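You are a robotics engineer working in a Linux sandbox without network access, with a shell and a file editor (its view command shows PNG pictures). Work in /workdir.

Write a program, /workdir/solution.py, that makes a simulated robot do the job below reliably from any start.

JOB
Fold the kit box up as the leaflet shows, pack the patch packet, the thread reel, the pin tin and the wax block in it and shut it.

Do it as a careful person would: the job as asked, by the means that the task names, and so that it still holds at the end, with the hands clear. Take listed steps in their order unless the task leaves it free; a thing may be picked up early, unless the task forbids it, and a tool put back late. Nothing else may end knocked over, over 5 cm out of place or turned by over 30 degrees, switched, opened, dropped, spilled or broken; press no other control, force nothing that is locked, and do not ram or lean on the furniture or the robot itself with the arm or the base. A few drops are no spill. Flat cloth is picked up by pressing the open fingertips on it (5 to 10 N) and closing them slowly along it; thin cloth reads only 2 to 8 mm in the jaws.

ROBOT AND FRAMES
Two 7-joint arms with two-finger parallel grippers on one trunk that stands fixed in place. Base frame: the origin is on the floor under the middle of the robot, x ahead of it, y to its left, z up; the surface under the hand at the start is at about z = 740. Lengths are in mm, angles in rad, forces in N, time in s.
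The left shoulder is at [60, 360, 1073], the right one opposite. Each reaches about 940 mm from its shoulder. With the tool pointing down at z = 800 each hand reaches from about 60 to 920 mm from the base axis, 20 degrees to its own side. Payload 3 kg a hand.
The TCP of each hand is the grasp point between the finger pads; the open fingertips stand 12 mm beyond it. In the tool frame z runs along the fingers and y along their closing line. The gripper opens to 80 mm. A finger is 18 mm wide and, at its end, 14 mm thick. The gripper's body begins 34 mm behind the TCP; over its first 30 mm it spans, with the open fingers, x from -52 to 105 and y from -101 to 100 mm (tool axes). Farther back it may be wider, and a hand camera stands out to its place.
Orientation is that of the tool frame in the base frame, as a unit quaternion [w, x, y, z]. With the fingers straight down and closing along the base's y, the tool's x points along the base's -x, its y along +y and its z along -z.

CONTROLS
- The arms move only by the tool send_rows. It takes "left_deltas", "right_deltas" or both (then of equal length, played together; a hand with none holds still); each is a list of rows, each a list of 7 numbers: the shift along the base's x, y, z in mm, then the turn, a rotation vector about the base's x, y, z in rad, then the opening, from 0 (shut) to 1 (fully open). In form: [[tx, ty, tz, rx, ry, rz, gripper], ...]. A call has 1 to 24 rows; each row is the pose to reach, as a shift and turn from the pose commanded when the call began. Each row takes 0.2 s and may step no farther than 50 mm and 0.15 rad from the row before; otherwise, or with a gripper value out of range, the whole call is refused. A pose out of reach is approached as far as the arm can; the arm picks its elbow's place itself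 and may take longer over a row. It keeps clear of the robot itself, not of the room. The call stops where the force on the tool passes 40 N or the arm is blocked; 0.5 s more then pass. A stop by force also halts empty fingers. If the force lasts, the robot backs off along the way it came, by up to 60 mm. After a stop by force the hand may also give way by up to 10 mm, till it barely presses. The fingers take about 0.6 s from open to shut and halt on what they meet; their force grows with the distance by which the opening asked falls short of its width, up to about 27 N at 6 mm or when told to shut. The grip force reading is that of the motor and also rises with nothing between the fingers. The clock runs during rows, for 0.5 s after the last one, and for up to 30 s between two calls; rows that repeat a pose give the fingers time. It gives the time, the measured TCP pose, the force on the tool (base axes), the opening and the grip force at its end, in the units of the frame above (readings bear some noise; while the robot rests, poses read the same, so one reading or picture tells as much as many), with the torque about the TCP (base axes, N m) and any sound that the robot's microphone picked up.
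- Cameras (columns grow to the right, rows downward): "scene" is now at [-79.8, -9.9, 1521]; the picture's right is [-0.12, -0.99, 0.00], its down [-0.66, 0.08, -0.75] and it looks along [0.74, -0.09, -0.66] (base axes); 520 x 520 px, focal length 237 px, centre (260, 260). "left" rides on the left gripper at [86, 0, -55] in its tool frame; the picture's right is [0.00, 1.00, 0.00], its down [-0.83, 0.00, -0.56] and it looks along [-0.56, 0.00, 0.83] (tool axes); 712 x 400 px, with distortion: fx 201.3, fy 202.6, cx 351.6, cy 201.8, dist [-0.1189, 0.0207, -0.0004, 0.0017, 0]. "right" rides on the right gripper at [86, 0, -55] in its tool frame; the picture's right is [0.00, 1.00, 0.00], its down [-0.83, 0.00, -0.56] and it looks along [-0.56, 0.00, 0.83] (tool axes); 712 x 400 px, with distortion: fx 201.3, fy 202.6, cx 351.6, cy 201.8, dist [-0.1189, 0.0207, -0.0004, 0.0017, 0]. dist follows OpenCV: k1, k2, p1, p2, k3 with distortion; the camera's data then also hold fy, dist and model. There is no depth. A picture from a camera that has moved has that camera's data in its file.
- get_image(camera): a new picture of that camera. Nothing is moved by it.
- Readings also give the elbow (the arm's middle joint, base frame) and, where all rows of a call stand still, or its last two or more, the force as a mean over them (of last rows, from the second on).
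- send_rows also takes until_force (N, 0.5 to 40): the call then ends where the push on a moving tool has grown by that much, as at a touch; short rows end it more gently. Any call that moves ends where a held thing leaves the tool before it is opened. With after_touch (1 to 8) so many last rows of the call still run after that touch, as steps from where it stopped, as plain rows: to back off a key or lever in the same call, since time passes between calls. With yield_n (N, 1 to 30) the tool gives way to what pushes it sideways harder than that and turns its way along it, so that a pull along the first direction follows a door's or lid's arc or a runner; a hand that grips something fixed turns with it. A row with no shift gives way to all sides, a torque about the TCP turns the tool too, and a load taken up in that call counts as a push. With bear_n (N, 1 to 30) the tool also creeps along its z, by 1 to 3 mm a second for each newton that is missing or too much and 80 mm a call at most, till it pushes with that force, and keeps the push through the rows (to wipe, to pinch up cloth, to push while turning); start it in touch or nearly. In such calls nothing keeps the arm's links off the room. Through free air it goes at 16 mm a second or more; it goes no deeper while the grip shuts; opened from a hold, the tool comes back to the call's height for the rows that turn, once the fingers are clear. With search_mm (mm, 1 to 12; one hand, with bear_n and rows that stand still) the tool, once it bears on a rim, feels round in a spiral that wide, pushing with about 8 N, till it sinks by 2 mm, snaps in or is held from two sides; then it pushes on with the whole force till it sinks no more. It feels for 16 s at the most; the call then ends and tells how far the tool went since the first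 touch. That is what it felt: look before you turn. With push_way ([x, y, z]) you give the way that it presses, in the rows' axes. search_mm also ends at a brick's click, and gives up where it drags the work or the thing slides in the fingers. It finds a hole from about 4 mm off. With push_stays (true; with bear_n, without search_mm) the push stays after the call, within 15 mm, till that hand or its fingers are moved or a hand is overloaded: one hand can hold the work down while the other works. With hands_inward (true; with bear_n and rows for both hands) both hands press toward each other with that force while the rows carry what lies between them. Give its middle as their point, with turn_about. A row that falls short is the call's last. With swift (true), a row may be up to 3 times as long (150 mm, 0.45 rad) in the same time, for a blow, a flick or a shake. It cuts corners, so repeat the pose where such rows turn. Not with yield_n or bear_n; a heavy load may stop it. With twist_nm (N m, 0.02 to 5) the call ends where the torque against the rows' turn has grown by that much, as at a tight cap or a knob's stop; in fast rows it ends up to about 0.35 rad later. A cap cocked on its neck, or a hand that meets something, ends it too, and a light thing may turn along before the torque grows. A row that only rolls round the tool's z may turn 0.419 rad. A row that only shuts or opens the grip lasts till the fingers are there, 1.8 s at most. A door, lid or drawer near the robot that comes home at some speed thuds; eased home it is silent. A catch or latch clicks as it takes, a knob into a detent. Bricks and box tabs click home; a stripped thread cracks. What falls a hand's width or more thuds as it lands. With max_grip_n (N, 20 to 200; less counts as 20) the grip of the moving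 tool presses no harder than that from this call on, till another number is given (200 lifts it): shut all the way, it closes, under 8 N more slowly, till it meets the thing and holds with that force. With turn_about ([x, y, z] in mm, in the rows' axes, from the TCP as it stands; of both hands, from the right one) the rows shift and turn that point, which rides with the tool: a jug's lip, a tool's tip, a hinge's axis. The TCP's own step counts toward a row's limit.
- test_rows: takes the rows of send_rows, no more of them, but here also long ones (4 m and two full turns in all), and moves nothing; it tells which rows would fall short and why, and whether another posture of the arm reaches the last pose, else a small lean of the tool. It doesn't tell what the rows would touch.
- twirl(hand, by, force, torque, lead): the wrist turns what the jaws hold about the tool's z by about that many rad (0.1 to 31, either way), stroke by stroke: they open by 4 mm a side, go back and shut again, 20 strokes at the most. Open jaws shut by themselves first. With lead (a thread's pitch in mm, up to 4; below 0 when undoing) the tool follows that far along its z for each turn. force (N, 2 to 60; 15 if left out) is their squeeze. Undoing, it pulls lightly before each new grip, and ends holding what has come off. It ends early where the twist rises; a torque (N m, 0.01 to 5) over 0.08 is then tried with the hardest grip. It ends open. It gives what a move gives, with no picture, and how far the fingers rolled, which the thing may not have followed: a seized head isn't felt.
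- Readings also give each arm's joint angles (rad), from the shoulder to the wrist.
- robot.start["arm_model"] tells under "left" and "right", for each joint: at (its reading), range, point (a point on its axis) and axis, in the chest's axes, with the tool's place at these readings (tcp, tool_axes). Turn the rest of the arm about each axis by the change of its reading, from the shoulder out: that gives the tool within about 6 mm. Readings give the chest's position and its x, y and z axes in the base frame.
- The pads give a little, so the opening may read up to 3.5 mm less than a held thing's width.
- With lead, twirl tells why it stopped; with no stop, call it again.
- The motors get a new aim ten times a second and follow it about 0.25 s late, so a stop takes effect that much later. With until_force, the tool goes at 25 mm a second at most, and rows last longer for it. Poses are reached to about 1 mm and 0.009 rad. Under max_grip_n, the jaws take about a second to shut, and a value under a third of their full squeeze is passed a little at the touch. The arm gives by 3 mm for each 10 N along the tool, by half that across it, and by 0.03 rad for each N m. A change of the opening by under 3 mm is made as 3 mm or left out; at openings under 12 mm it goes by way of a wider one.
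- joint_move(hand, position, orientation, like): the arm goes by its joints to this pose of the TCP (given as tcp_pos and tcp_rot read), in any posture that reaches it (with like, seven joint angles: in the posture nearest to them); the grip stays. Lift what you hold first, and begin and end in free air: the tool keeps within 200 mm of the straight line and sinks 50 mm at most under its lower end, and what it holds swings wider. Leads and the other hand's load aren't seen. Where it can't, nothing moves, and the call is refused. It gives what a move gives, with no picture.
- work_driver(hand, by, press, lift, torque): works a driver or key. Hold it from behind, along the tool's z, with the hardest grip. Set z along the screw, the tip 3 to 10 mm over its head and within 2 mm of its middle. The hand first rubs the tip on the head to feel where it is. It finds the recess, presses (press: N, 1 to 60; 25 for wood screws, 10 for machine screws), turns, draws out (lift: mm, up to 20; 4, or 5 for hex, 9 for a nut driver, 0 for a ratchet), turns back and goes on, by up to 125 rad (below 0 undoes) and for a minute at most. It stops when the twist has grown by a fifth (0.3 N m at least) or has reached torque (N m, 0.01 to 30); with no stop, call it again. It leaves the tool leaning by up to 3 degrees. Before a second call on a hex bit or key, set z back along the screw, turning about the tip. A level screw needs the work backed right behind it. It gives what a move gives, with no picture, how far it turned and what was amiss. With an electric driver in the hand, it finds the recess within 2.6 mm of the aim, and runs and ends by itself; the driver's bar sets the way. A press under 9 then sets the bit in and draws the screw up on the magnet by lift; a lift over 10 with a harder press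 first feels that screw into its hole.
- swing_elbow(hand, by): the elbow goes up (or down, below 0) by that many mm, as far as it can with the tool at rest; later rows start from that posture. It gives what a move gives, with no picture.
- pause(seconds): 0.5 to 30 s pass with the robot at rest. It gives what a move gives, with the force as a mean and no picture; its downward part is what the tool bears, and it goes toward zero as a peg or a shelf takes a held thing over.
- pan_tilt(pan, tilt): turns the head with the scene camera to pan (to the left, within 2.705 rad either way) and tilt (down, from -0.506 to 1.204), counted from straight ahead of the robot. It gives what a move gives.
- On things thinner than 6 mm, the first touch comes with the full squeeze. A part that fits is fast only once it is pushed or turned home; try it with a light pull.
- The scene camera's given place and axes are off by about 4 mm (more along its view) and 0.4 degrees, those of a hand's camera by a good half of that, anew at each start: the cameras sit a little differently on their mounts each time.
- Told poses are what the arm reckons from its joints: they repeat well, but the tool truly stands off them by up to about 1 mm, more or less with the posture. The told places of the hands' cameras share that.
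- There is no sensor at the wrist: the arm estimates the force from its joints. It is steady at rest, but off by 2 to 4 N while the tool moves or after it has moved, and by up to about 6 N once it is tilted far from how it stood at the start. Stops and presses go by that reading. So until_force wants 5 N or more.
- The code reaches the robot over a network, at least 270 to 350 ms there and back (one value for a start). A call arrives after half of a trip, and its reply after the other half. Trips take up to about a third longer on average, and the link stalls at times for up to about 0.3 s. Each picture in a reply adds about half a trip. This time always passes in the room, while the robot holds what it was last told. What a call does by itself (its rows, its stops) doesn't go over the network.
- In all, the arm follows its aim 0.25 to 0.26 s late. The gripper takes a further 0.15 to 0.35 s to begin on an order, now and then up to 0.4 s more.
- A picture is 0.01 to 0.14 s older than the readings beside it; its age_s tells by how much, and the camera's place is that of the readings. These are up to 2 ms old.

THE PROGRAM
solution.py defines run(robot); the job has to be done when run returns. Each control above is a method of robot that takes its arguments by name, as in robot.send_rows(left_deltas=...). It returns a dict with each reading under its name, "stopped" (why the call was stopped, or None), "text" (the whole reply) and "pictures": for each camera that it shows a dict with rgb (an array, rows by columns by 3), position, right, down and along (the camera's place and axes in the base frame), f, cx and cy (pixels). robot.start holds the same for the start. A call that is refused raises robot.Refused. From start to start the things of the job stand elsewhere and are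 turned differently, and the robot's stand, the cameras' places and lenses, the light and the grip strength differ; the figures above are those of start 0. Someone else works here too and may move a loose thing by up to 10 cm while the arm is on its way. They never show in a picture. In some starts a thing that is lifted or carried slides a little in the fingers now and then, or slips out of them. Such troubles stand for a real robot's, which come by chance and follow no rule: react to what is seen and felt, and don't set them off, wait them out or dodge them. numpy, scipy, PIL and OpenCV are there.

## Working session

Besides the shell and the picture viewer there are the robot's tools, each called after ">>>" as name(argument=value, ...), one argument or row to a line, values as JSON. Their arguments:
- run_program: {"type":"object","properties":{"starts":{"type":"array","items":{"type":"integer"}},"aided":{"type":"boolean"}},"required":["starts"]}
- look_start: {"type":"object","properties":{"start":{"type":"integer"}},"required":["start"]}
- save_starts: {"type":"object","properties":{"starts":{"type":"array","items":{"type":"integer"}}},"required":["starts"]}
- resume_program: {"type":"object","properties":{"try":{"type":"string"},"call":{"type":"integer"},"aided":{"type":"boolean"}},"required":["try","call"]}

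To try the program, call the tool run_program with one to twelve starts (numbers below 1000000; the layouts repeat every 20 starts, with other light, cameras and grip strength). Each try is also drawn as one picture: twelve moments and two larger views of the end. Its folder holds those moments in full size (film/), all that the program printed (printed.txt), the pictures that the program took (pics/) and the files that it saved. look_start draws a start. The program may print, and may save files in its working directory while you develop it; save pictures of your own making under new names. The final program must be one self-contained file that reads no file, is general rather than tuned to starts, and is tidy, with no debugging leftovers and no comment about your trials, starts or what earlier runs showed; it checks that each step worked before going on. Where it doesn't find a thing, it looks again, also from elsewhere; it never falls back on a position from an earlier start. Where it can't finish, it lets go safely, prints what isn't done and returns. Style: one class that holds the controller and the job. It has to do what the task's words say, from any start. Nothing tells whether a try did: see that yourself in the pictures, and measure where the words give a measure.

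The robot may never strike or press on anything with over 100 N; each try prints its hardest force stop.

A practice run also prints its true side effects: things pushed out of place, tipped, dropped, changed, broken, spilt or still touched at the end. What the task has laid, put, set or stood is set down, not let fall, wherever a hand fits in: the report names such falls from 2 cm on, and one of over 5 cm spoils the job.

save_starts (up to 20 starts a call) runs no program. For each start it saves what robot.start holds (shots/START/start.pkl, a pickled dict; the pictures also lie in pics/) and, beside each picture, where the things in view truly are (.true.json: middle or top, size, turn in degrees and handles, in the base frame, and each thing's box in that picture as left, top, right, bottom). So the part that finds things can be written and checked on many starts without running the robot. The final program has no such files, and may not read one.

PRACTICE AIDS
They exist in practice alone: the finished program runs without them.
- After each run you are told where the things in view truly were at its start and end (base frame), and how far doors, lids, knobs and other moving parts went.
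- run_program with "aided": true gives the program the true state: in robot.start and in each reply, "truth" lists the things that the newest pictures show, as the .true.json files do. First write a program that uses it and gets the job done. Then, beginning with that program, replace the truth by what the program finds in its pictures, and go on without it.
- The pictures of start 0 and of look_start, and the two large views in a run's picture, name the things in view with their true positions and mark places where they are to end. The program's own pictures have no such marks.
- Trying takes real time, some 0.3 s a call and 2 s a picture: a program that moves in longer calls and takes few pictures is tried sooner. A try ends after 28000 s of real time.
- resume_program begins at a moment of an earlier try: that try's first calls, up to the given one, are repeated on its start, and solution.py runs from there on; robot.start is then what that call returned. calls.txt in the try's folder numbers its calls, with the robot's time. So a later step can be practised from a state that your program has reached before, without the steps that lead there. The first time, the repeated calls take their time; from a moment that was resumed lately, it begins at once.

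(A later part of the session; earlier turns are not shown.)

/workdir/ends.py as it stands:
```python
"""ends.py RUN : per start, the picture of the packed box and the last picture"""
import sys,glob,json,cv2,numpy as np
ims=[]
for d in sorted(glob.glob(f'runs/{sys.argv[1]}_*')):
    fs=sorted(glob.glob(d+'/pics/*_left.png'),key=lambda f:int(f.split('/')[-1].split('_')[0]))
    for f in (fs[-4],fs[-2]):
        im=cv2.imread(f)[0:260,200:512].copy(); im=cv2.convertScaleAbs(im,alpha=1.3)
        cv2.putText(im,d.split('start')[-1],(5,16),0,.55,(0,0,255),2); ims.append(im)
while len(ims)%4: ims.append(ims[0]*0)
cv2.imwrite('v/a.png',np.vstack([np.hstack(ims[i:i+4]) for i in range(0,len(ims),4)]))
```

>>> run_program(
  starts=[80,81,82,83,84,85,86,87,88,89],
)

```text
start 80: the program ran to its end; ended at 1436 s after 653 calls; force stops 0; side effects: none; picture: runs/091_start80/film.png
truly, at the start (base frame, mm): kit box middle [634.0, -253.0, 741.0], turned 178.0 degrees; patch packet middle [681.0, 34.0, 750.0], turned -129.0 degrees; kit box inside top [634.0, -255.0, 743.0], turned 178.0 degrees; thread reel middle [564.0, 45.0, 754.0], turned -8.0 degrees; pin tin middle [501.0, 124.0, 749.0], turned -60.0 degrees; wax block middle [400.0, 19.0, 749.0], turned -99.0 degrees; kit box right back ear middle [518.0, -356.0, 741.0], turned to 0.0 degrees (shut 90.0, open 0.0); kit box right side middle [522.0, -249.0, 741.0], turned to 0.0 degrees (shut 90.0, open 0.0); kit box right lid wing middle [524.0, -462.0, 741.0], turned to 0.0 degrees (shut 90.0, open 0.0); kit box back wall middle [629.0, -361.0, 741.0], turned to -0.0 degrees (shut 90.0, open 0.0); kit box right front ear middle [526.0, -141.0, 741.0], turned to -0.0 degrees (shut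 90.0, open 0.0); kit box lid middle [625.0, -462.0, 741.0], turned to 0.0 degrees (shut 90.0, open 0.0); kit box front wall middle [638.0, -146.0, 741.0], turned to -0.0 degrees (shut 90.0, open 0.0); kit box wall top middle [639.0, -117.0, 741.0], turned to -0.0 degrees (shut 90.0, open 0.0); kit box inner wall middle [640.0, -89.0, 741.0], turned to -0.0 degrees (shut 90.0, open 0.0); kit box left back ear middle [741.0, -364.0, 741.0], turned to 0.0 degrees (shut 90.0, open 0.0)
truly, at the end (base frame, mm): folded teal t-shirt middle [444.0, 436.0, 791.0], turned -90.0 degrees; folded teal t-shirt middle [446.0, 442.0, 771.0], turned -89.0 degrees; folded teal t-shirt middle [434.0, 436.0, 750.0], turned -91.0 degrees; kit box wall top middle [476.0, 127.0, 793.0], turned to 88.8 degrees (shut 90.0, open 0.0); kit box front wall middle [476.0, 131.0, 767.0], turned to 89.4 degrees (shut 90.0, open 0.0); kit box inner wall middle [476.0, 123.0, 768.0], turned to 90.4 degrees (shut 90.0, open 0.0); cone dish middle [528.0, -708.0, 745.0], turned -90.0 degrees; felt pad middle [618.0, -708.0, 746.0], turned -90.0 degrees; mast middle [718.0, -718.0, 851.0], turned -90.0 degrees; kit box lid middle [478.0, 42.0, 791.0], turned to 93.7 degrees (shut 90.0, open 0.0); cone dish middle [508.0, -793.0, 745.0], turned -90.0 degrees; kit box right side middle [392.0, 47.0, 767.0], turned to 89.6 degrees (shut 90.0, open 0.0); kit box right lid wing middle [397.0, 43.0, 771.0], turned to 93.1 degrees (shut 90.0, open 0.0)
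truly, parts that move: kit box right back ear turns from 90 (shut) to 0 (open) degrees: 0 at the start, -69.2 to 172 on the way, 89.4 at the end; kit box right side turns from 90 (shut) to 0 (open) degrees: 0 at the start, 0 to 158 on the way, 89.6 at the end; kit box right lid wing turns from 90 (shut) to 0 (open) degrees: 0 at the start, 0 to 169.1 on the way, 93.1 at the end; kit box back wall turns from 90 (shut) to 0 (open) degrees: -0 at the start, -1.9 to 90.5 on the way, 87.6 at the end; kit box right front ear turns from 90 (shut) to 0 (open) degrees: -0 at the start, -69.3 to 163.1 on the way, 89.6 at the end; kit box lid turns from 90 (shut) to 0 (open) degrees: 0 at the start, -4.1 to 93.7 on the way, 93.7 at the end; kit box front wall turns from 90 (shut) to 0 (open) degrees: -0 at the start, -0.2 to 90.5 on the way, 89.4 at the end; kit box wall top turns from 90 (shut) to 0 (open) degrees: -0 at the start, -0 to 97.5 on the way, 88.8 at the end
The box is packed and shut.

start 81: the program ran to its end; ended at 1614 s after 771 calls; force stops 1, the hardest at 40 N; side effects: none; picture: runs/091_start81/film.png
truly, at the start (base frame, mm): kit box middle [678.0, -190.0, 741.0], turned 176.0 degrees; patch packet middle [643.0, 196.0, 750.0], turned -51.0 degrees; kit box inside top [678.0, -192.0, 743.0], turned 176.0 degrees; thread reel middle [534.0, -10.0, 754.0], turned -151.0 degrees; pin tin middle [650.0, 69.0, 749.0], turned -70.0 degrees; wax block middle [408.0, 36.0, 749.0], turned 68.0 degrees; kit box right back ear middle [558.0, -288.0, 741.0], turned to 0.0 degrees (shut 90.0, open 0.0); kit box right lid wing middle [561.0, -395.0, 741.0], turned to 0.0 degrees (shut 90.0, open 0.0); kit box back wall middle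 [670.0, -297.0, 741.0], turned to -0.0 degrees (shut 90.0, open 0.0); kit box lid middle [662.0, -399.0, 741.0], turned to 0.0 degrees (shut 90.0, open 0.0); kit box right side middle [566.0, -182.0, 741.0], turned to 0.0 degrees (shut 90.0, open 0.0); kit box lid flap middle [655.0, -496.0, 741.0], turned to 0.0 degrees (shut 90.0, open 0.0); kit box left back ear middle [782.0, -305.0, 741.0], turned to 0.0 degrees (shut 90.0, open 0.0); kit box left lid wing middle [764.0, -410.0, 741.0], turned to 0.0 degrees (shut 90.0, open 0.0); kit box inner wall middle [690.0, -26.0, 741.0], turned to -0.0 degrees (shut 90.0, open 0.0); kit box right front ear middle [574.0, -75.0, 741.0], turned to -0.0 degrees (shut 90.0, open 0.0)
truly, at the end (base frame, mm): kit box middle [471.0, -83.0, 741.0], turned 176.0 degrees; folded teal t-shirt middle [494.0, 486.0, 791.0], turned -90.0 degrees; folded teal t-shirt middle [496.0, 492.0, 771.0], turned -89.0 degrees; folded teal t-shirt middle [484.0, 486.0, 750.0], turned -91.0 degrees; kit box back wall middle [465.0, -166.0, 767.0], turned to 87.5 degrees (shut 90.0, open 0.0); cone dish middle [578.0, -658.0, 745.0], turned -90.0 degrees; kit box lid middle [470.0, -91.0, 792.0], turned to 92.5 degrees (shut 90.0, open 0.0); felt pad middle [668.0, -658.0, 746.0], turned -90.0 degrees; kit box left lid wing middle [552.0, -93.0, 773.0], turned to 90.3 degrees (shut 90.0, open 0.0); kit box right lid wing middle [390.0, -82.0, 773.0], turned to 92.5 degrees (shut 90.0, open 0.0); cone dish middle [558.0, -743.0, 745.0], turned -90.0 degrees; kit box left side middle [557.0, -89.0, 767.0], turned to 89.6 degrees (shut 90.0, open 0.0); kit box right side middle [384.0, -78.0, 767.0], turned to 89.6 degrees (shut 90.0, open 0.0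); felt pad middle [653.0, -738.0, 746.0], turned -90.0 degrees
truly, parts that move: kit box right back ear turns from 90 (shut) to 0 (open) degrees: 0 at the start, -69.4 to 172 on the way, 89.7 at the end; kit box right lid wing turns from 90 (shut) to 0 (open) degrees: 0 at the start, 0 to 168.8 on the way, 92.5 at the end; kit box back wall turns from 90 (shut) to 0 (open) degrees: -0 at the start, -1.7 to 90.5 on the way, 87.5 at the end; kit box lid turns from 90 (shut) to 0 (open) degrees: 0 at the start, -3.7 to 92.5 on the way, 92.5 at the end; kit box right side turns from 90 (shut) to 0 (open) degrees: 0 at the start, 0 to 158 on the way, 89.6 at the end; kit box lid flap turns from 90 (shut) to 0 (open) degrees: 0 at the start, 0 to 139.4 on the way, 87.2 at the end; kit box left back ear turns from 90 (shut) to 0 (open) degrees: 0 at the start, -68 to 172 on the way, 89.9 at the end; kit box left lid wing turns from 90 (shut) to 0 (open) degrees: 0 at the start, 0 to 171.8 on the way, 90.3 at the end
pack patch packet: the patch packet is not seen over the box
pack patch packet: the patch packet has slid in the fingers
pack thread reel: the thread reel has slid in the fingers
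The box is packed and shut.

start 82: the program ran to its end; ended at 1335 s after 631 calls; force stops 0; side effects: none; picture: runs/091_start82/film.png
truly, at the start (base frame, mm): kit box middle [539.0, -228.0, 741.0], turned 69.0 degrees; patch packet middle [884.0, 69.0, 750.0], turned -38.0 degrees; kit box inside top [537.0, -227.0, 743.0], turned 69.0 degrees; thread reel middle [736.0, 159.0, 754.0], turned -106.0 degrees; pin tin middle [732.0, -21.0, 749.0], turned 77.0 degrees; wax block middle [655.0, 180.0, 749.0], turned 19.0 degrees; kit box left front ear middle [598.0, -372.0, 741.0], turned to -0.0 degrees (shut 90.0, open 0.0); kit box left side middle [498.0, -332.0, 741.0], turned to 0.0 degrees (shut 90.0, open 0.0); kit box front wall middle [639.0, -267.0, 741.0], turned to -0.0 degrees (shut 90.0, open 0.0); kit box wall top middle [666.0, -278.0, 741.0], turned to -0.0 degrees (shut 90.0, open 0.0); kit box inner wall middle [692.0, -288.0, 741.0], turned to -0.0 degrees (shut 90.0, open 0.0); kit box left back ear middle [399.0, -293.0, 741.0], turned to 0.0 degrees (shut 90.0, open 0.0); kit box back wall middle [439.0, -189.0, 741.0], turned to -0.0 degrees (shut 90.0, open 0.0); kit box right front ear middle [680.0, -163.0, 741.0], turned to -0.0 degrees (shut 90.0, open 0.0); kit box right side middle [580.0, -124.0, 741.0], turned to -0.0 degrees (shut 90.0, open 0.0); folded teal t-shirt middle [544.0, 436.0, 791.0], turned -90.0 degrees
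truly, at the end (base frame, mm): folded teal t-shirt middle [544.0, 436.0, 791.0], turned -90.0 degrees; folded teal t-shirt middle [546.0, 442.0, 771.0], turned -89.0 degrees; folded teal t-shirt middle [534.0, 436.0, 750.0], turned -91.0 degrees; kit box wall top middle [473.0, 127.0, 793.0], turned to 88.9 degrees (shut 90.0, open 0.0); kit box front wall middle [473.0, 130.0, 767.0], turned to 89.4 degrees (shut 90.0, open 0.0); kit box inner wall middle [473.0, 123.0, 768.0], turned to 90.3 degrees (shut 90.0, open 0.0); kit box lid flap middle [473.0, 118.0, 773.0], turned to 87.9 degrees (shut 90.0, open 0.0); cone dish middle [628.0, -708.0, 745.0], turned -90.0 degrees; kit box lid middle [476.0, 41.0, 793.0], turned to 91.7 degrees (shut 90.0, open 0.0); kit box right lid wing middle [395.0, 42.0, 774.0], turned to 94.6 degrees (shut 90.0, open 0.0)
truly, parts that move: kit box left front ear turns from 90 (shut) to 0 (open) degrees: -0 at the start, -68.5 to 163.4 on the way, 89.6 at the end; kit box left side turns from 90 (shut) to 0 (open) degrees: 0 at the start, 0 to 157.7 on the way, 89.5 at the end; kit box front wall turns from 90 (shut) to 0 (open) degrees: -0 at the start, -0.4 to 90.5 on the way, 89.4 at the end; kit box wall top turns from 90 (shut) to 0 (open) degrees: -0 at the start, -0 to 98.2 on the way, 88.9 at the end; kit box inner wall turns from 90 (shut) to 0 (open) degrees: -0 at the start, -0 to 110.4 on the way, 90.3 at the end; kit box left back ear turns from 90 (shut) to 0 (open) degrees: 0 at the start, -68.5 to 172 on the way, 90.2 at the end; kit box back wall turns from 90 (shut) to 0 (open) degrees: -0 at the start, -2 to 90.5 on the way, 87.5 at the end; kit box right front ear turns from 90 (shut) to 0 (open) degrees: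 -0 at the start, -70.6 to 163.2 on the way, 89.6 at the end
The box is packed and shut.

start 83: the program ran to its end; ended at 1461 s after 681 calls; force stops 0; side effects: none; picture: runs/091_start83/film.png
truly, at the start (base frame, mm): kit box middle [643.0, -188.0, 741.0], turned 155.0 degrees; patch packet middle [726.0, 141.0, 750.0], turned -122.0 degrees; kit box inside top [643.0, -190.0, 743.0], turned 155.0 degrees; thread reel middle [441.0, 36.0, 754.0], turned 9.0 degrees; pin tin middle [842.0, 64.0, 749.0], turned 102.0 degrees; wax block middle [631.0, 133.0, 749.0], turned -120.0 degrees; kit box right back ear middle [497.0, -239.0, 741.0], turned to 0.0 degrees (shut 90.0, open 0.0); kit box right lid wing middle [463.0, -339.0, 741.0], turned to 0.0 degrees (shut 90.0, open 0.0); kit box back wall middle [599.0, -286.0, 741.0], turned to -0.0 degrees (shut 90.0, open 0.0); kit box right side middle [541.0, -142.0, 741.0], turned to 0.0 degrees (shut 90.0, open 0.0); kit box lid middle [556.0, -378.0, 741.0], turned to 0.0 degrees (shut 90.0, open 0.0); folded teal t-shirt middle [494.0, 486.0, 791.0], turned -90.0 degrees; kit box left back ear middle [701.0, -332.0, 741.0], turned to 0.0 degrees (shut 90.0, open 0.0); kit box lid flap middle [516.0, -467.0, 741.0], turned to 0.0 degrees (shut 90.0, open 0.0); kit box left lid wing middle [648.0, -424.0, 741.0], turned to 0.0 degrees (shut 90.0, open 0.0); folded teal t-shirt middle [496.0, 492.0, 771.0], turned -89.0 degrees
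truly, at the end (base frame, mm): folded teal t-shirt middle [494.0, 486.0, 791.0], turned -90.0 degrees; folded teal t-shirt middle [496.0, 492.0, 771.0], turned -89.0 degrees; folded teal t-shirt middle [484.0, 486.0, 750.0], turned -91.0 degrees; cone dish middle [578.0, -658.0, 745.0], turned -90.0 degrees; kit box wall top middle [473.0, 127.0, 793.0], turned to 88.7 degrees (shut 90.0, open 0.0); kit box front wall middle [473.0, 130.0, 767.0], turned to 89.4 degrees (shut 90.0, open 0.0); kit box inner wall middle [473.0, 123.0, 768.0], turned to 90.5 degrees (shut 90.0, open 0.0); kit box lid flap middle [473.0, 119.0, 771.0], turned to 87.2 degrees (shut 90.0, open 0.0); felt pad middle [668.0, -658.0, 746.0], turned -90.0 degrees; cone dish middle [558.0, -743.0, 745.0], turned -90.0 degrees; kit box lid middle [476.0, 41.0, 792.0], turned to 92.5 degrees (shut 90.0, open 0.0); felt pad middle [653.0, -738.0, 746.0], turned -90.0 degrees; kit box right lid wing middle [395.0, 42.0, 773.0], turned to 92.9 degrees (shut 90.0, open 0.0); kit box right side middle [389.0, 46.0, 767.0], turned to 89.5 degrees (shut 90.0, open 0.0)
truly, parts that move: kit box right back ear turns from 90 (shut) to 0 (open) degrees: 0 at the start, -69.3 to 172 on the way, 89.7 at the end; kit box right lid wing turns from 90 (shut) to 0 (open) degrees: 0 at the start, 0 to 168.5 on the way, 92.9 at the end; kit box back wall turns from 90 (shut) to 0 (open) degrees: -0 at the start, -1.9 to 90.5 on the way, 87.6 at the end; kit box right side turns from 90 (shut) to 0 (open) degrees: 0 at the start, 0 to 158 on the way, 89.5 at the end; kit box lid turns from 90 (shut) to 0 (open) degrees: 0 at the start, -4 to 92.5 on the way, 92.5 at the end; kit box left back ear turns from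 90 (shut) to 0 (open) degrees: 0 at the start, -59.1 to 172 on the way, 89.5 at the end; kit box lid flap turns from 90 (shut) to 0 (open) degrees: 0 at the start, -0.1 to 138.3 on the way, 87.2 at the end; kit box left lid wing turns from 90 (shut) to 0 (open) degrees: 0 at the start, 0 to 167.9 on the way, 90.1 at the end
clear_table : stopped in row 4 (left hand): the held thing left the tool; the commanded pose is now the measured one
turn_box : it found no way there; nothing moved
The box is packed and shut.

start 84: the program ran to its end; ended at 1190 s after 547 calls; force stops 0; side effects: none; picture: runs/091_start84/film.png
truly, at the start (base frame, mm): kit box middle [578.0, -199.0, 741.0], turned -168.0 degrees; patch packet middle [548.0, 143.0, 750.0], turned 126.0 degrees; kit box inside top [578.0, -200.0, 743.0], turned -168.0 degrees; thread reel middle [423.0, 37.0, 754.0], turned -85.0 degrees; pin tin middle [803.0, 70.0, 749.0], turned 112.0 degrees; wax block middle [667.0, 85.0, 749.0], turned 106.0 degrees; kit box right back ear middle [491.0, -327.0, 741.0], turned to 0.0 degrees (shut 90.0, open 0.0); kit box back wall middle [601.0, -303.0, 741.0], turned to -0.0 degrees (shut 90.0, open 0.0); kit box right side middle [468.0, -223.0, 741.0], turned to 0.0 degrees (shut 90.0, open 0.0); kit box right lid wing middle [524.0, -428.0, 741.0], turned to 0.0 degrees (shut 90.0, open 0.0); kit box lid middle [623.0, -403.0, 741.0], turned to 0.0 degrees (shut 90.0, open 0.0); kit box left back ear middle [710.0, -279.0, 741.0], turned to 0.0 degrees (shut 90.0, open 0.0); kit box left side middle [687.0, -175.0, 741.0], turned to 0.0 degrees (shut 90.0, open 0.0); kit box right front ear middle [445.0, -118.0, 741.0], turned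 to -0.0 degrees (shut 90.0, open 0.0); kit box left lid wing middle [723.0, -384.0, 741.0], turned to 0.0 degrees (shut 90.0, open 0.0); kit box front wall middle [555.0, -94.0, 741.0], turned to -0.0 degrees (shut 90.0, open 0.0)
truly, at the end (base frame, mm): kit box middle [473.0, 136.0, 741.0], turned -179.0 degrees; patch packet middle [541.0, 252.0, 750.0], turned -179.0 degrees; kit box inside top [473.0, 134.0, 743.0], turned -179.0 degrees; thread reel middle [396.0, 249.0, 754.0], turned -86.0 degrees; pin tin middle [803.0, 70.0, 749.0], turned 112.0 degrees; wax block middle [667.0, 85.0, 749.0], turned 106.0 degrees; folded teal t-shirt middle [444.0, 486.0, 791.0], turned -90.0 degrees; folded teal t-shirt middle [446.0, 492.0, 771.0], turned -89.0 degrees; folded teal t-shirt middle [434.0, 486.0, 750.0], turned -91.0 degrees; kit box wall top middle [472.0, 214.0, 793.0], turned to 88.7 degrees (shut 90.0, open 0.0); kit box front wall middle [472.0, 217.0, 767.0], turned to 89.4 degrees (shut 90.0, open 0.0); kit box inner wall middle [472.0, 210.0, 768.0], turned to 90.5 degrees (shut 90.0, open 0.0); cone dish middle [528.0, -658.0, 745.0], turned -90.0 degrees; kit box lid flap middle [478.0, -89.0, 896.0], turned to 74.4 degrees (shut 90.0, open 0.0); felt pad middle [618.0, -658.0, 746.0], turned -90.0 degrees; kit box right side middle [386.0, 134.0, 767.0], turned to 89.2 degrees (shut 90.0, open 0.0)
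truly, parts that move: kit box right back ear turns from 90 (shut) to 0 (open) degrees: 0 at the start, -69.5 to 172 on the way, 90.8 at the end; kit box back wall turns from 90 (shut) to 0 (open) degrees: -0 at the start, -2 to 89.6 on the way, 41.5 at the end; kit box right side turns from 90 (shut) to 0 (open) degrees: 0 at the start, 0 to 158 on the way, 89.2 at the end; kit box right lid wing turns from 90 (shut) to 0 (open) degrees: 0 at the start, 0 to 168.4 on the way, 92.4 at the end; kit box lid turns from 90 (shut) to 0 (open) degrees: 0 at the start, -4.1 to 8.9 on the way, 0.1 at the end; kit box left back ear turns from 90 (shut) to 0 (open) degrees: 0 at the start, -64 to 172 on the way, 90.7 at the end; kit box left side turns from 90 (shut) to 0 (open) degrees: 0 at the start, 0 to 156.3 on the way, 89.2 at the end; kit box right front ear turns from 90 (shut) to 0 (open) degrees: -0 at the start, -69.6 to 161.2 on the way, 89.6 at the end
fold_back_wall : the back wall stands at 12 degrees
pack patch packet: the hand finds no room at the patch packet
pack patch packet: the hand finds no room at the patch packet
pack patch packet: the hand finds no room at the patch packet
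pack patch packet: the hand finds no room at the patch packet
pack patch packet: the hand finds no room at the patch packet
Not done: pack the patch packet, pack the thread reel, pack the pin tin, pack the wax block, shut the lid

start 85: the program ran to its end; ended at 1298 s after 617 calls; force stops 0; side effects: none; picture: runs/091_start85/film.png
truly, at the start (base frame, mm): kit box middle [634.0, -108.0, 741.0], turned -174.0 degrees; patch packet middle [696.0, 226.0, 750.0], turned -1.0 degrees; kit box inside top [634.0, -110.0, 743.0], turned -174.0 degrees; thread reel middle [542.0, 154.0, 754.0], turned 151.0 degrees; pin tin middle [869.0, 196.0, 749.0], turned 60.0 degrees; wax block middle [788.0, 310.0, 749.0], turned 27.0 degrees; kit box right side middle [522.0, -120.0, 741.0], turned to 0.0 degrees (shut 90.0, open 0.0); kit box right back ear middle [533.0, -226.0, 741.0], turned to 0.0 degrees (shut 90.0, open 0.0); kit box right front ear middle [511.0, -13.0, 741.0], turned to -0.0 degrees (shut 90.0, open 0.0); kit box back wall middle [645.0, -215.0, 741.0], turned to -0.0 degrees (shut 90.0, open 0.0); kit box front wall middle [622.0, -2.0, 741.0], turned to -0.0 degrees (shut 90.0, open 0.0); kit box wall top middle [619.0, 27.0, 741.0], turned to -0.0 degrees (shut 90.0, open 0.0); kit box right lid wing middle [555.0, -330.0, 741.0], turned to 0.0 degrees (shut 90.0, open 0.0); kit box inner wall middle [616.0, 55.0, 741.0], turned to -0.0 degrees (shut 90.0, open 0.0); folded teal t-shirt middle [494.0, 586.0, 791.0], turned -90.0 degrees; kit box lid middle [656.0, -317.0, 741.0], turned to 0.0 degrees (shut 90.0, open 0.0)
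truly, at the end (base frame, mm): folded teal t-shirt middle [494.0, 586.0, 791.0], turned -90.0 degrees; folded teal t-shirt middle [496.0, 592.0, 771.0], turned -89.0 degrees; folded teal t-shirt middle [484.0, 586.0, 750.0], turned -91.0 degrees; cone dish middle [578.0, -558.0, 745.0], turned -90.0 degrees; cone dish middle [558.0, -643.0, 745.0], turned -90.0 degrees; felt pad middle [668.0, -558.0, 746.0], turned -90.0 degrees; kit box wall top middle [476.0, 127.0, 793.0], turned to 89.2 degrees (shut 90.0, open 0.0); kit box front wall middle [476.0, 130.0, 767.0], turned to 89.4 degrees (shut 90.0, open 0.0); mast middle [768.0, -568.0, 851.0], turned -90.0 degrees; felt pad middle [653.0, -638.0, 746.0], turned -90.0 degrees; kit box inner wall middle [476.0, 123.0, 767.0], turned to 90.0 degrees (shut 90.0, open 0.0); mast middle [768.0, -618.0, 851.0], turned -90.0 degrees; cone dish middle [558.0, -728.0, 745.0], turned -90.0 degrees; felt pad middle [658.0, -718.0, 746.0], turned -90.0 degrees; kit box lid middle [478.0, 41.0, 792.0], turned to 92.9 degrees (shut 90.0, open 0.0); kit box right side middle [391.0, 46.0, 767.0], turned to 89.6 degrees (shut 90.0, open 0.0)
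truly, parts that move: kit box right side turns from 90 (shut) to 0 (open) degrees: 0 at the start, 0 to 157.8 on the way, 89.6 at the end; kit box right back ear turns from 90 (shut) to 0 (open) degrees: 0 at the start, -68.8 to 172 on the way, 89.4 at the end; kit box right front ear turns from 90 (shut) to 0 (open) degrees: -0 at the start, -68.9 to 161.7 on the way, 89.6 at the end; kit box back wall turns from 90 (shut) to 0 (open) degrees: -0 at the start, -1.7 to 90.6 on the way, 87.6 at the end; kit box front wall turns from 90 (shut) to 0 (open) degrees: -0 at the start, -0.3 to 90.5 on the way, 89.4 at the end; kit box wall top turns from 90 (shut) to 0 (open) degrees: -0 at the start, -0.1 to 98.3 on the way, 89.2 at the end; kit box right lid wing turns from 90 (shut) to 0 (open) degrees: 0 at the start, 0 to 169.1 on the way, 93 at the end; kit box inner wall turns from 90 (shut) to 0 (open) degrees: -0 at the start, -0 to 109.5 on the way, 90 at the end
The box is packed and shut.

start 86: the program ran to its end; ended at 1316 s after 632 calls; force stops 0; side effects: none; picture: runs/091_start86/film.png
truly, at the start (base frame, mm): kit box middle [559.0, -195.0, 741.0], turned -180.0 degrees; patch packet middle [662.0, 205.0, 750.0], turned 136.0 degrees; kit box inside top [559.0, -197.0, 743.0], turned -180.0 degrees; thread reel middle [769.0, 146.0, 754.0], turned 178.0 degrees; pin tin middle [583.0, 79.0, 749.0], turned 34.0 degrees; wax block middle [483.0, 57.0, 749.0], turned 143.0 degrees; kit box right side middle [447.0, -195.0, 741.0], turned to 0.0 degrees (shut 90.0, open 0.0); kit box right front ear middle [446.0, -88.0, 741.0], turned to -0.0 degrees (shut 90.0, open 0.0); kit box front wall middle [558.0, -88.0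, 741.0], turned to -0.0 degrees (shut 90.0, open 0.0); kit box right back ear middle [447.0, -302.0, 741.0], turned to 0.0 degrees (shut 90.0, open 0.0); kit box wall top middle [558.0, -59.0, 741.0], turned to -0.0 degrees (shut 90.0, open 0.0); kit box back wall middle [559.0, -302.0, 741.0], turned to -0.0 degrees (shut 90.0, open 0.0); kit box inner wall middle [558.0, -30.0, 741.0], turned to -0.0 degrees (shut 90.0, open 0.0); kit box left side middle [671.0, -195.0, 741.0], turned to 0.0 degrees (shut 90.0, open 0.0); kit box left front ear middle [670.0, -87.0, 741.0], turned to -0.0 degrees (shut 90.0, open 0.0); kit box left back ear middle [671.0, -301.0, 741.0], turned to 0.0 degrees (shut 90.0, open 0.0)
truly, at the end (base frame, mm): folded teal t-shirt middle [444.0, 436.0, 791.0], turned -90.0 degrees; folded teal t-shirt middle [446.0, 442.0, 771.0], turned -89.0 degrees; folded teal t-shirt middle [434.0, 436.0, 750.0], turned -91.0 degrees; kit box wall top middle [476.0, 129.0, 793.0], turned to 88.6 degrees (shut 90.0, open 0.0); kit box front wall middle [476.0, 132.0, 767.0], turned to 89.4 degrees (shut 90.0, open 0.0); kit box inner wall middle [476.0, 125.0, 768.0], turned to 90.6 degrees (shut 90.0, open 0.0); cone dish middle [528.0, -708.0, 745.0], turned -90.0 degrees; kit box lid flap middle [476.0, 120.0, 769.0], turned to 86.5 degrees (shut 90.0, open 0.0); felt pad middle [618.0, -708.0, 746.0], turned -90.0 degrees; mast middle [718.0, -718.0, 851.0], turned -90.0 degrees; kit box lid middle [478.0, 43.0, 791.0], turned to 93.2 degrees (shut 90.0, open 0.0); cone dish middle [508.0, -793.0, 745.0], turned -90.0 degrees; kit box right side middle [392.0, 48.0, 767.0], turned to 89.6 degrees (shut 90.0, open 0.0); kit box right lid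 wing middle [397.0, 44.0, 772.0], turned to 93.1 degrees (shut 90.0, open 0.0)
truly, parts that move: kit box right side turns from 90 (shut) to 0 (open) degrees: 0 at the start, 0 to 158.1 on the way, 89.6 at the end; kit box right front ear turns from 90 (shut) to 0 (open) degrees: -0 at the start, -69.7 to 162.8 on the way, 89.6 at the end; kit box front wall turns from 90 (shut) to 0 (open) degrees: -0 at the start, -0.1 to 90.5 on the way, 89.4 at the end; kit box right back ear turns from 90 (shut) to 0 (open) degrees: 0 at the start, -69.6 to 172 on the way, 89.6 at the end; kit box wall top turns from 90 (shut) to 0 (open) degrees: -0 at the start, -0.1 to 98.3 on the way, 88.6 at the end; kit box back wall turns from 90 (shut) to 0 (open) degrees: -0 at the start, -1.7 to 90.5 on the way, 87.6 at the end; kit box inner wall turns from 90 (shut) to 0 (open) degrees: -0 at the start, -0 to 110.2 on the way, 90.6 at the end; kit box left side turns from 90 (shut) to 0 (open) degrees: 0 at the start, 0 to 157.9 on the way, 89.6 at the end
The box is packed and shut.

start 87: the program ran to its end; ended at 1339 s after 633 calls; force stops 0; side effects: none; picture: runs/091_start87/film.png
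truly, at the start (base frame, mm): kit box middle [437.0, -201.0, 741.0], turned -179.0 degrees; patch packet middle [705.0, 141.0, 750.0], turned 144.0 degrees; kit box inside top [437.0, -203.0, 743.0], turned -179.0 degrees; thread reel middle [605.0, 13.0, 754.0], turned -72.0 degrees; pin tin middle [690.0, 5.0, 749.0], turned -85.0 degrees; wax block middle [612.0, 253.0, 749.0], turned -32.0 degrees; kit box left side middle [549.0, -198.0, 741.0], turned to 0.0 degrees (shut 90.0, open 0.0); kit box left front ear middle [546.0, -91.0, 741.0], turned to -0.0 degrees (shut 90.0, open 0.0); kit box left back ear middle [551.0, -305.0, 741.0], turned to 0.0 degrees (shut 90.0, open 0.0); kit box front wall middle [434.0, -94.0, 741.0], turned to -0.0 degrees (shut 90.0, open 0.0); kit box wall top middle [434.0, -65.0, 741.0], turned to -0.0 degrees (shut 90.0, open 0.0); kit box back wall middle [439.0, -308.0, 741.0], turned to -0.0 degrees (shut 90.0, open 0.0); kit box inner wall middle [433.0, -36.0, 741.0], turned to -0.0 degrees (shut 90.0, open 0.0); folded teal t-shirt middle [444.0, 436.0, 791.0], turned -90.0 degrees; folded teal t-shirt middle [446.0, 442.0, 771.0], turned -89.0 degrees; kit box right side middle [325.0, -204.0, 741.0], turned to 0.0 degrees (shut 90.0, open 0.0)
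truly, at the end (base frame, mm): folded teal t-shirt middle [444.0, 436.0, 791.0], turned -90.0 degrees; folded teal t-shirt middle [446.0, 442.0, 771.0], turned -89.0 degrees; folded teal t-shirt middle [434.0, 436.0, 750.0], turned -91.0 degrees; kit box wall top middle [471.0, 126.0, 793.0], turned to 88.2 degrees (shut 90.0, open 0.0); kit box front wall middle [471.0, 129.0, 767.0], turned to 89.4 degrees (shut 90.0, open 0.0); cone dish middle [528.0, -708.0, 745.0], turned -90.0 degrees; kit box inner wall middle [471.0, 122.0, 768.0], turned to 91.0 degrees (shut 90.0, open 0.0); kit box lid flap middle [471.0, 117.0, 772.0], turned to 87.3 degrees (shut 90.0, open 0.0); felt pad middle [618.0, -708.0, 746.0], turned -90.0 degrees; mast middle [718.0, -718.0, 851.0], turned -90.0 degrees; box leaflet middle [836.0, -359.0, 873.0], turned -88.0 degrees; kit box lid middle [474.0, 40.0, 793.0], turned to 92.3 degrees (shut 90.0, open 0.0); cone dish middle [508.0, -793.0, 745.0], turned -90.0 degrees
truly, parts that move: kit box left side turns from 90 (shut) to 0 (open) degrees: 0 at the start, 0 to 157.3 on the way, 89.5 at the end; kit box left front ear turns from 90 (shut) to 0 (open) degrees: -0 at the start, -67 to 161 on the way, 89.6 at the end; kit box left back ear turns from 90 (shut) to 0 (open) degrees: 0 at the start, -67 to 172 on the way, 89.4 at the end; kit box front wall turns from 90 (shut) to 0 (open) degrees: -0 at the start, -0.4 to 90.5 on the way, 89.4 at the end; kit box wall top turns from 90 (shut) to 0 (open) degrees: -0 at the start, -0 to 98 on the way, 88.2 at the end; kit box back wall turns from 90 (shut) to 0 (open) degrees: -0 at the start, -1.9 to 90.5 on the way, 87.5 at the end; kit box inner wall turns from 90 (shut) to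 0 (open) degrees: -0 at the start, -0 to 110.5 on the way, 91 at the end; kit box right side turns from 90 (shut) to 0 (open) degrees: 0 at the start, 0 to 158.1 on the way, 89.5 at the end
The box is packed and shut.

start 88: the program ran to its end; ended at 1321 s after 639 calls; force stops 0; side effects: none; picture: runs/091_start88/film.png
truly, at the start (base frame, mm): kit box middle [527.0, -164.0, 741.0], turned 87.0 degrees; patch packet middle [744.0, -2.0, 750.0], turned -5.0 degrees; kit box inside top [525.0, -164.0, 743.0], turned 87.0 degrees; thread reel middle [619.0, 37.0, 754.0], turned 60.0 degrees; pin tin middle [532.0, 30.0, 749.0], turned -78.0 degrees; wax block middle [634.0, 106.0, 749.0], turned -67.0 degrees; kit box left front ear middle [628.0, -282.0, 741.0], turned to -0.0 degrees (shut 90.0, open 0.0); kit box left side middle [521.0, -276.0, 741.0], turned to -0.0 degrees (shut 90.0, open 0.0); kit box front wall middle [634.0, -170.0, 741.0], turned to -0.0 degrees (shut 90.0, open 0.0); kit box wall top middle [663.0, -172.0, 741.0], turned to -0.0 degrees (shut 90.0, open 0.0); kit box inner wall middle [691.0, -174.0, 741.0], turned to -0.0 degrees (shut 90.0, open 0.0); kit box left back ear middle [414.0, -270.0, 741.0], turned to 0.0 degrees (shut 90.0, open 0.0); kit box back wall middle [420.0, -158.0, 741.0], turned to -0.0 degrees (shut 90.0, open 0.0); kit box right front ear middle [641.0, -59.0, 741.0], turned to -0.0 degrees (shut 90.0, open 0.0); kit box right side middle [533.0, -52.0, 741.0], turned to 0.0 degrees (shut 90.0, open 0.0); box leaflet middle [873.0, -335.0, 873.0], turned -89.0 degrees
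truly, at the end (base frame, mm): folded teal t-shirt middle [444.0, 436.0, 791.0], turned -90.0 degrees; folded teal t-shirt middle [446.0, 442.0, 771.0], turned -89.0 degrees; folded teal t-shirt middle [434.0, 436.0, 750.0], turned -91.0 degrees; kit box wall top middle [475.0, 128.0, 793.0], turned to 88.8 degrees (shut 90.0, open 0.0); kit box front wall middle [475.0, 131.0, 767.0], turned to 89.4 degrees (shut 90.0, open 0.0); kit box inner wall middle [475.0, 124.0, 768.0], turned to 90.4 degrees (shut 90.0, open 0.0); cone dish middle [528.0, -708.0, 745.0], turned -90.0 degrees; kit box lid flap middle [476.0, 119.0, 770.0], turned to 86.8 degrees (shut 90.0, open 0.0); felt pad middle [618.0, -708.0, 746.0], turned -90.0 degrees; mast middle [718.0, -718.0, 851.0], turned -90.0 degrees; kit box lid middle [477.0, 42.0, 792.0], turned to 93.0 degrees (shut 90.0, open 0.0); cone dish middle [508.0, -793.0, 745.0], turned -90.0 degrees; kit box right side middle [390.0, 47.0, 767.0], turned to 89.6 degrees (shut 90.0, open 0.0); kit box right lid wing middle [396.0, 44.0, 772.0], turned to 93.1 degrees (shut 90.0, open 0.0)
truly, parts that move: kit box left front ear turns from 90 (shut) to 0 (open) degrees: -0 at the start, -67.4 to 162 on the way, 89.6 at the end; kit box left side turns from 90 (shut) to 0 (open) degrees: -0 at the start, -0 to 157.4 on the way, 89.6 at the end; kit box front wall turns from 90 (shut) to 0 (open) degrees: -0 at the start, -0.6 to 90.5 on the way, 89.4 at the end; kit box wall top turns from 90 (shut) to 0 (open) degrees: -0 at the start, -0 to 98.2 on the way, 88.8 at the end; kit box inner wall turns from 90 (shut) to 0 (open) degrees: -0 at the start, -0 to 109.5 on the way, 90.4 at the end; kit box left back ear turns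 from 90 (shut) to 0 (open) degrees: 0 at the start, -67.3 to 172 on the way, 89.6 at the end; kit box back wall turns from 90 (shut) to 0 (open) degrees: -0 at the start, -1.9 to 90.5 on the way, 87.6 at the end; kit box right front ear turns from 90 (shut) to 0 (open) degrees: -0 at the start, -69.8 to 162.7 on the way, 89.6 at the end
The box is packed and shut.

start 89: the program ran to its end; ended at 1296 s after 606 calls; force stops 0; side effects: none; picture: runs/091_start89/film.png
truly, at the start (base frame, mm): kit box middle [620.0, -66.0, 741.0], turned -175.0 degrees; patch packet middle [754.0, 273.0, 750.0], turned 155.0 degrees; kit box inside top [620.0, -68.0, 743.0], turned -175.0 degrees; thread reel middle [530.0, 175.0, 754.0], turned -63.0 degrees; pin tin middle [560.0, 326.0, 749.0], turned 4.0 degrees; wax block middle [673.0, 410.0, 749.0], turned -42.0 degrees; kit box right side middle [508.0, -76.0, 741.0], turned to 0.0 degrees (shut 90.0, open 0.0); kit box right back ear middle [518.0, -182.0, 741.0], turned to 0.0 degrees (shut 90.0, open 0.0); kit box right front ear middle [499.0, 31.0, 741.0], turned to -0.0 degrees (shut 90.0, open 0.0); kit box front wall middle [611.0, 41.0, 741.0], turned to -0.0 degrees (shut 90.0, open 0.0); kit box back wall middle [629.0, -173.0, 741.0], turned to -0.0 degrees (shut 90.0, open 0.0); kit box wall top middle [608.0, 69.0, 741.0], turned to -0.0 degrees (shut 90.0, open 0.0); kit box right lid wing middle [537.0, -287.0, 741.0], turned to 0.0 degrees (shut 90.0, open 0.0); kit box inner wall middle [606.0, 98.0, 741.0], turned to -0.0 degrees (shut 90.0, open 0.0); kit box lid middle [638.0, -275.0, 741.0], turned to 0.0 degrees (shut 90.0, open 0.0); kit box left side middle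 [732.0, -57.0, 741.0], turned to 0.0 degrees (shut 90.0, open 0.0)
truly, at the end (base frame, mm): folded teal t-shirt middle [494.0, 636.0, 791.0], turned -90.0 degrees; cone dish middle [578.0, -508.0, 745.0], turned -90.0 degrees; folded teal t-shirt middle [496.0, 642.0, 771.0], turned -89.0 degrees; cone dish middle [558.0, -593.0, 745.0], turned -90.0 degrees; folded teal t-shirt middle [484.0, 636.0, 750.0], turned -91.0 degrees; felt pad middle [668.0, -508.0, 746.0], turned -90.0 degrees; felt pad middle [653.0, -588.0, 746.0], turned -90.0 degrees; mast middle [768.0, -518.0, 851.0], turned -90.0 degrees; kit box wall top middle [472.0, 128.0, 793.0], turned to 89.1 degrees (shut 90.0, open 0.0); cone dish middle [558.0, -678.0, 745.0], turned -90.0 degrees; kit box front wall middle [472.0, 131.0, 767.0], turned to 89.4 degrees (shut 90.0, open 0.0); mast middle [768.0, -568.0, 851.0], turned -90.0 degrees; kit box inner wall middle [472.0, 124.0, 767.0], turned to 90.1 degrees (shut 90.0, open 0.0); kit box lid flap middle [472.0, 119.0, 772.0], turned to 87.4 degrees (shut 90.0, open 0.0); felt pad middle [658.0, -668.0, 746.0], turned -90.0 degrees; cone spindle middle [768.0, -618.0, 805.0], turned -90.0 degrees
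truly, parts that move: kit box right side turns from 90 (shut) to 0 (open) degrees: 0 at the start, 0 to 157.9 on the way, 89.5 at the end; kit box right back ear turns from 90 (shut) to 0 (open) degrees: 0 at the start, -69 to 172 on the way, 89.4 at the end; kit box right front ear turns from 90 (shut) to 0 (open) degrees: -0 at the start, -69 to 163.2 on the way, 89.6 at the end; kit box front wall turns from 90 (shut) to 0 (open) degrees: -0 at the start, -0 to 90.5 on the way, 89.4 at the end; kit box back wall turns from 90 (shut) to 0 (open) degrees: -0 at the start, -1.8 to 90.5 on the way, 87.5 at the end; kit box wall top turns from 90 (shut) to 0 (open) degrees: -0 at the start, -0.1 to 98.1 on the way, 89.1 at the end; kit box right lid wing turns from 90 (shut) to 0 (open) degrees: 0 at the start, 0 to 170.4 on the way, 93.4 at the end; kit box inner wall turns from 90 (shut) to 0 (open) degrees: -0 at the start, -0 to 108.6 on the way, 90.1 at the end
The box is packed and shut.
```

```bash
cd /workdir && cmp main.py solution.py && echo same && ls -d runs/* | tail -3 && python3 ends.py 091
```

```text
same
runs/091_start87
runs/091_start88
runs/091_start89
```

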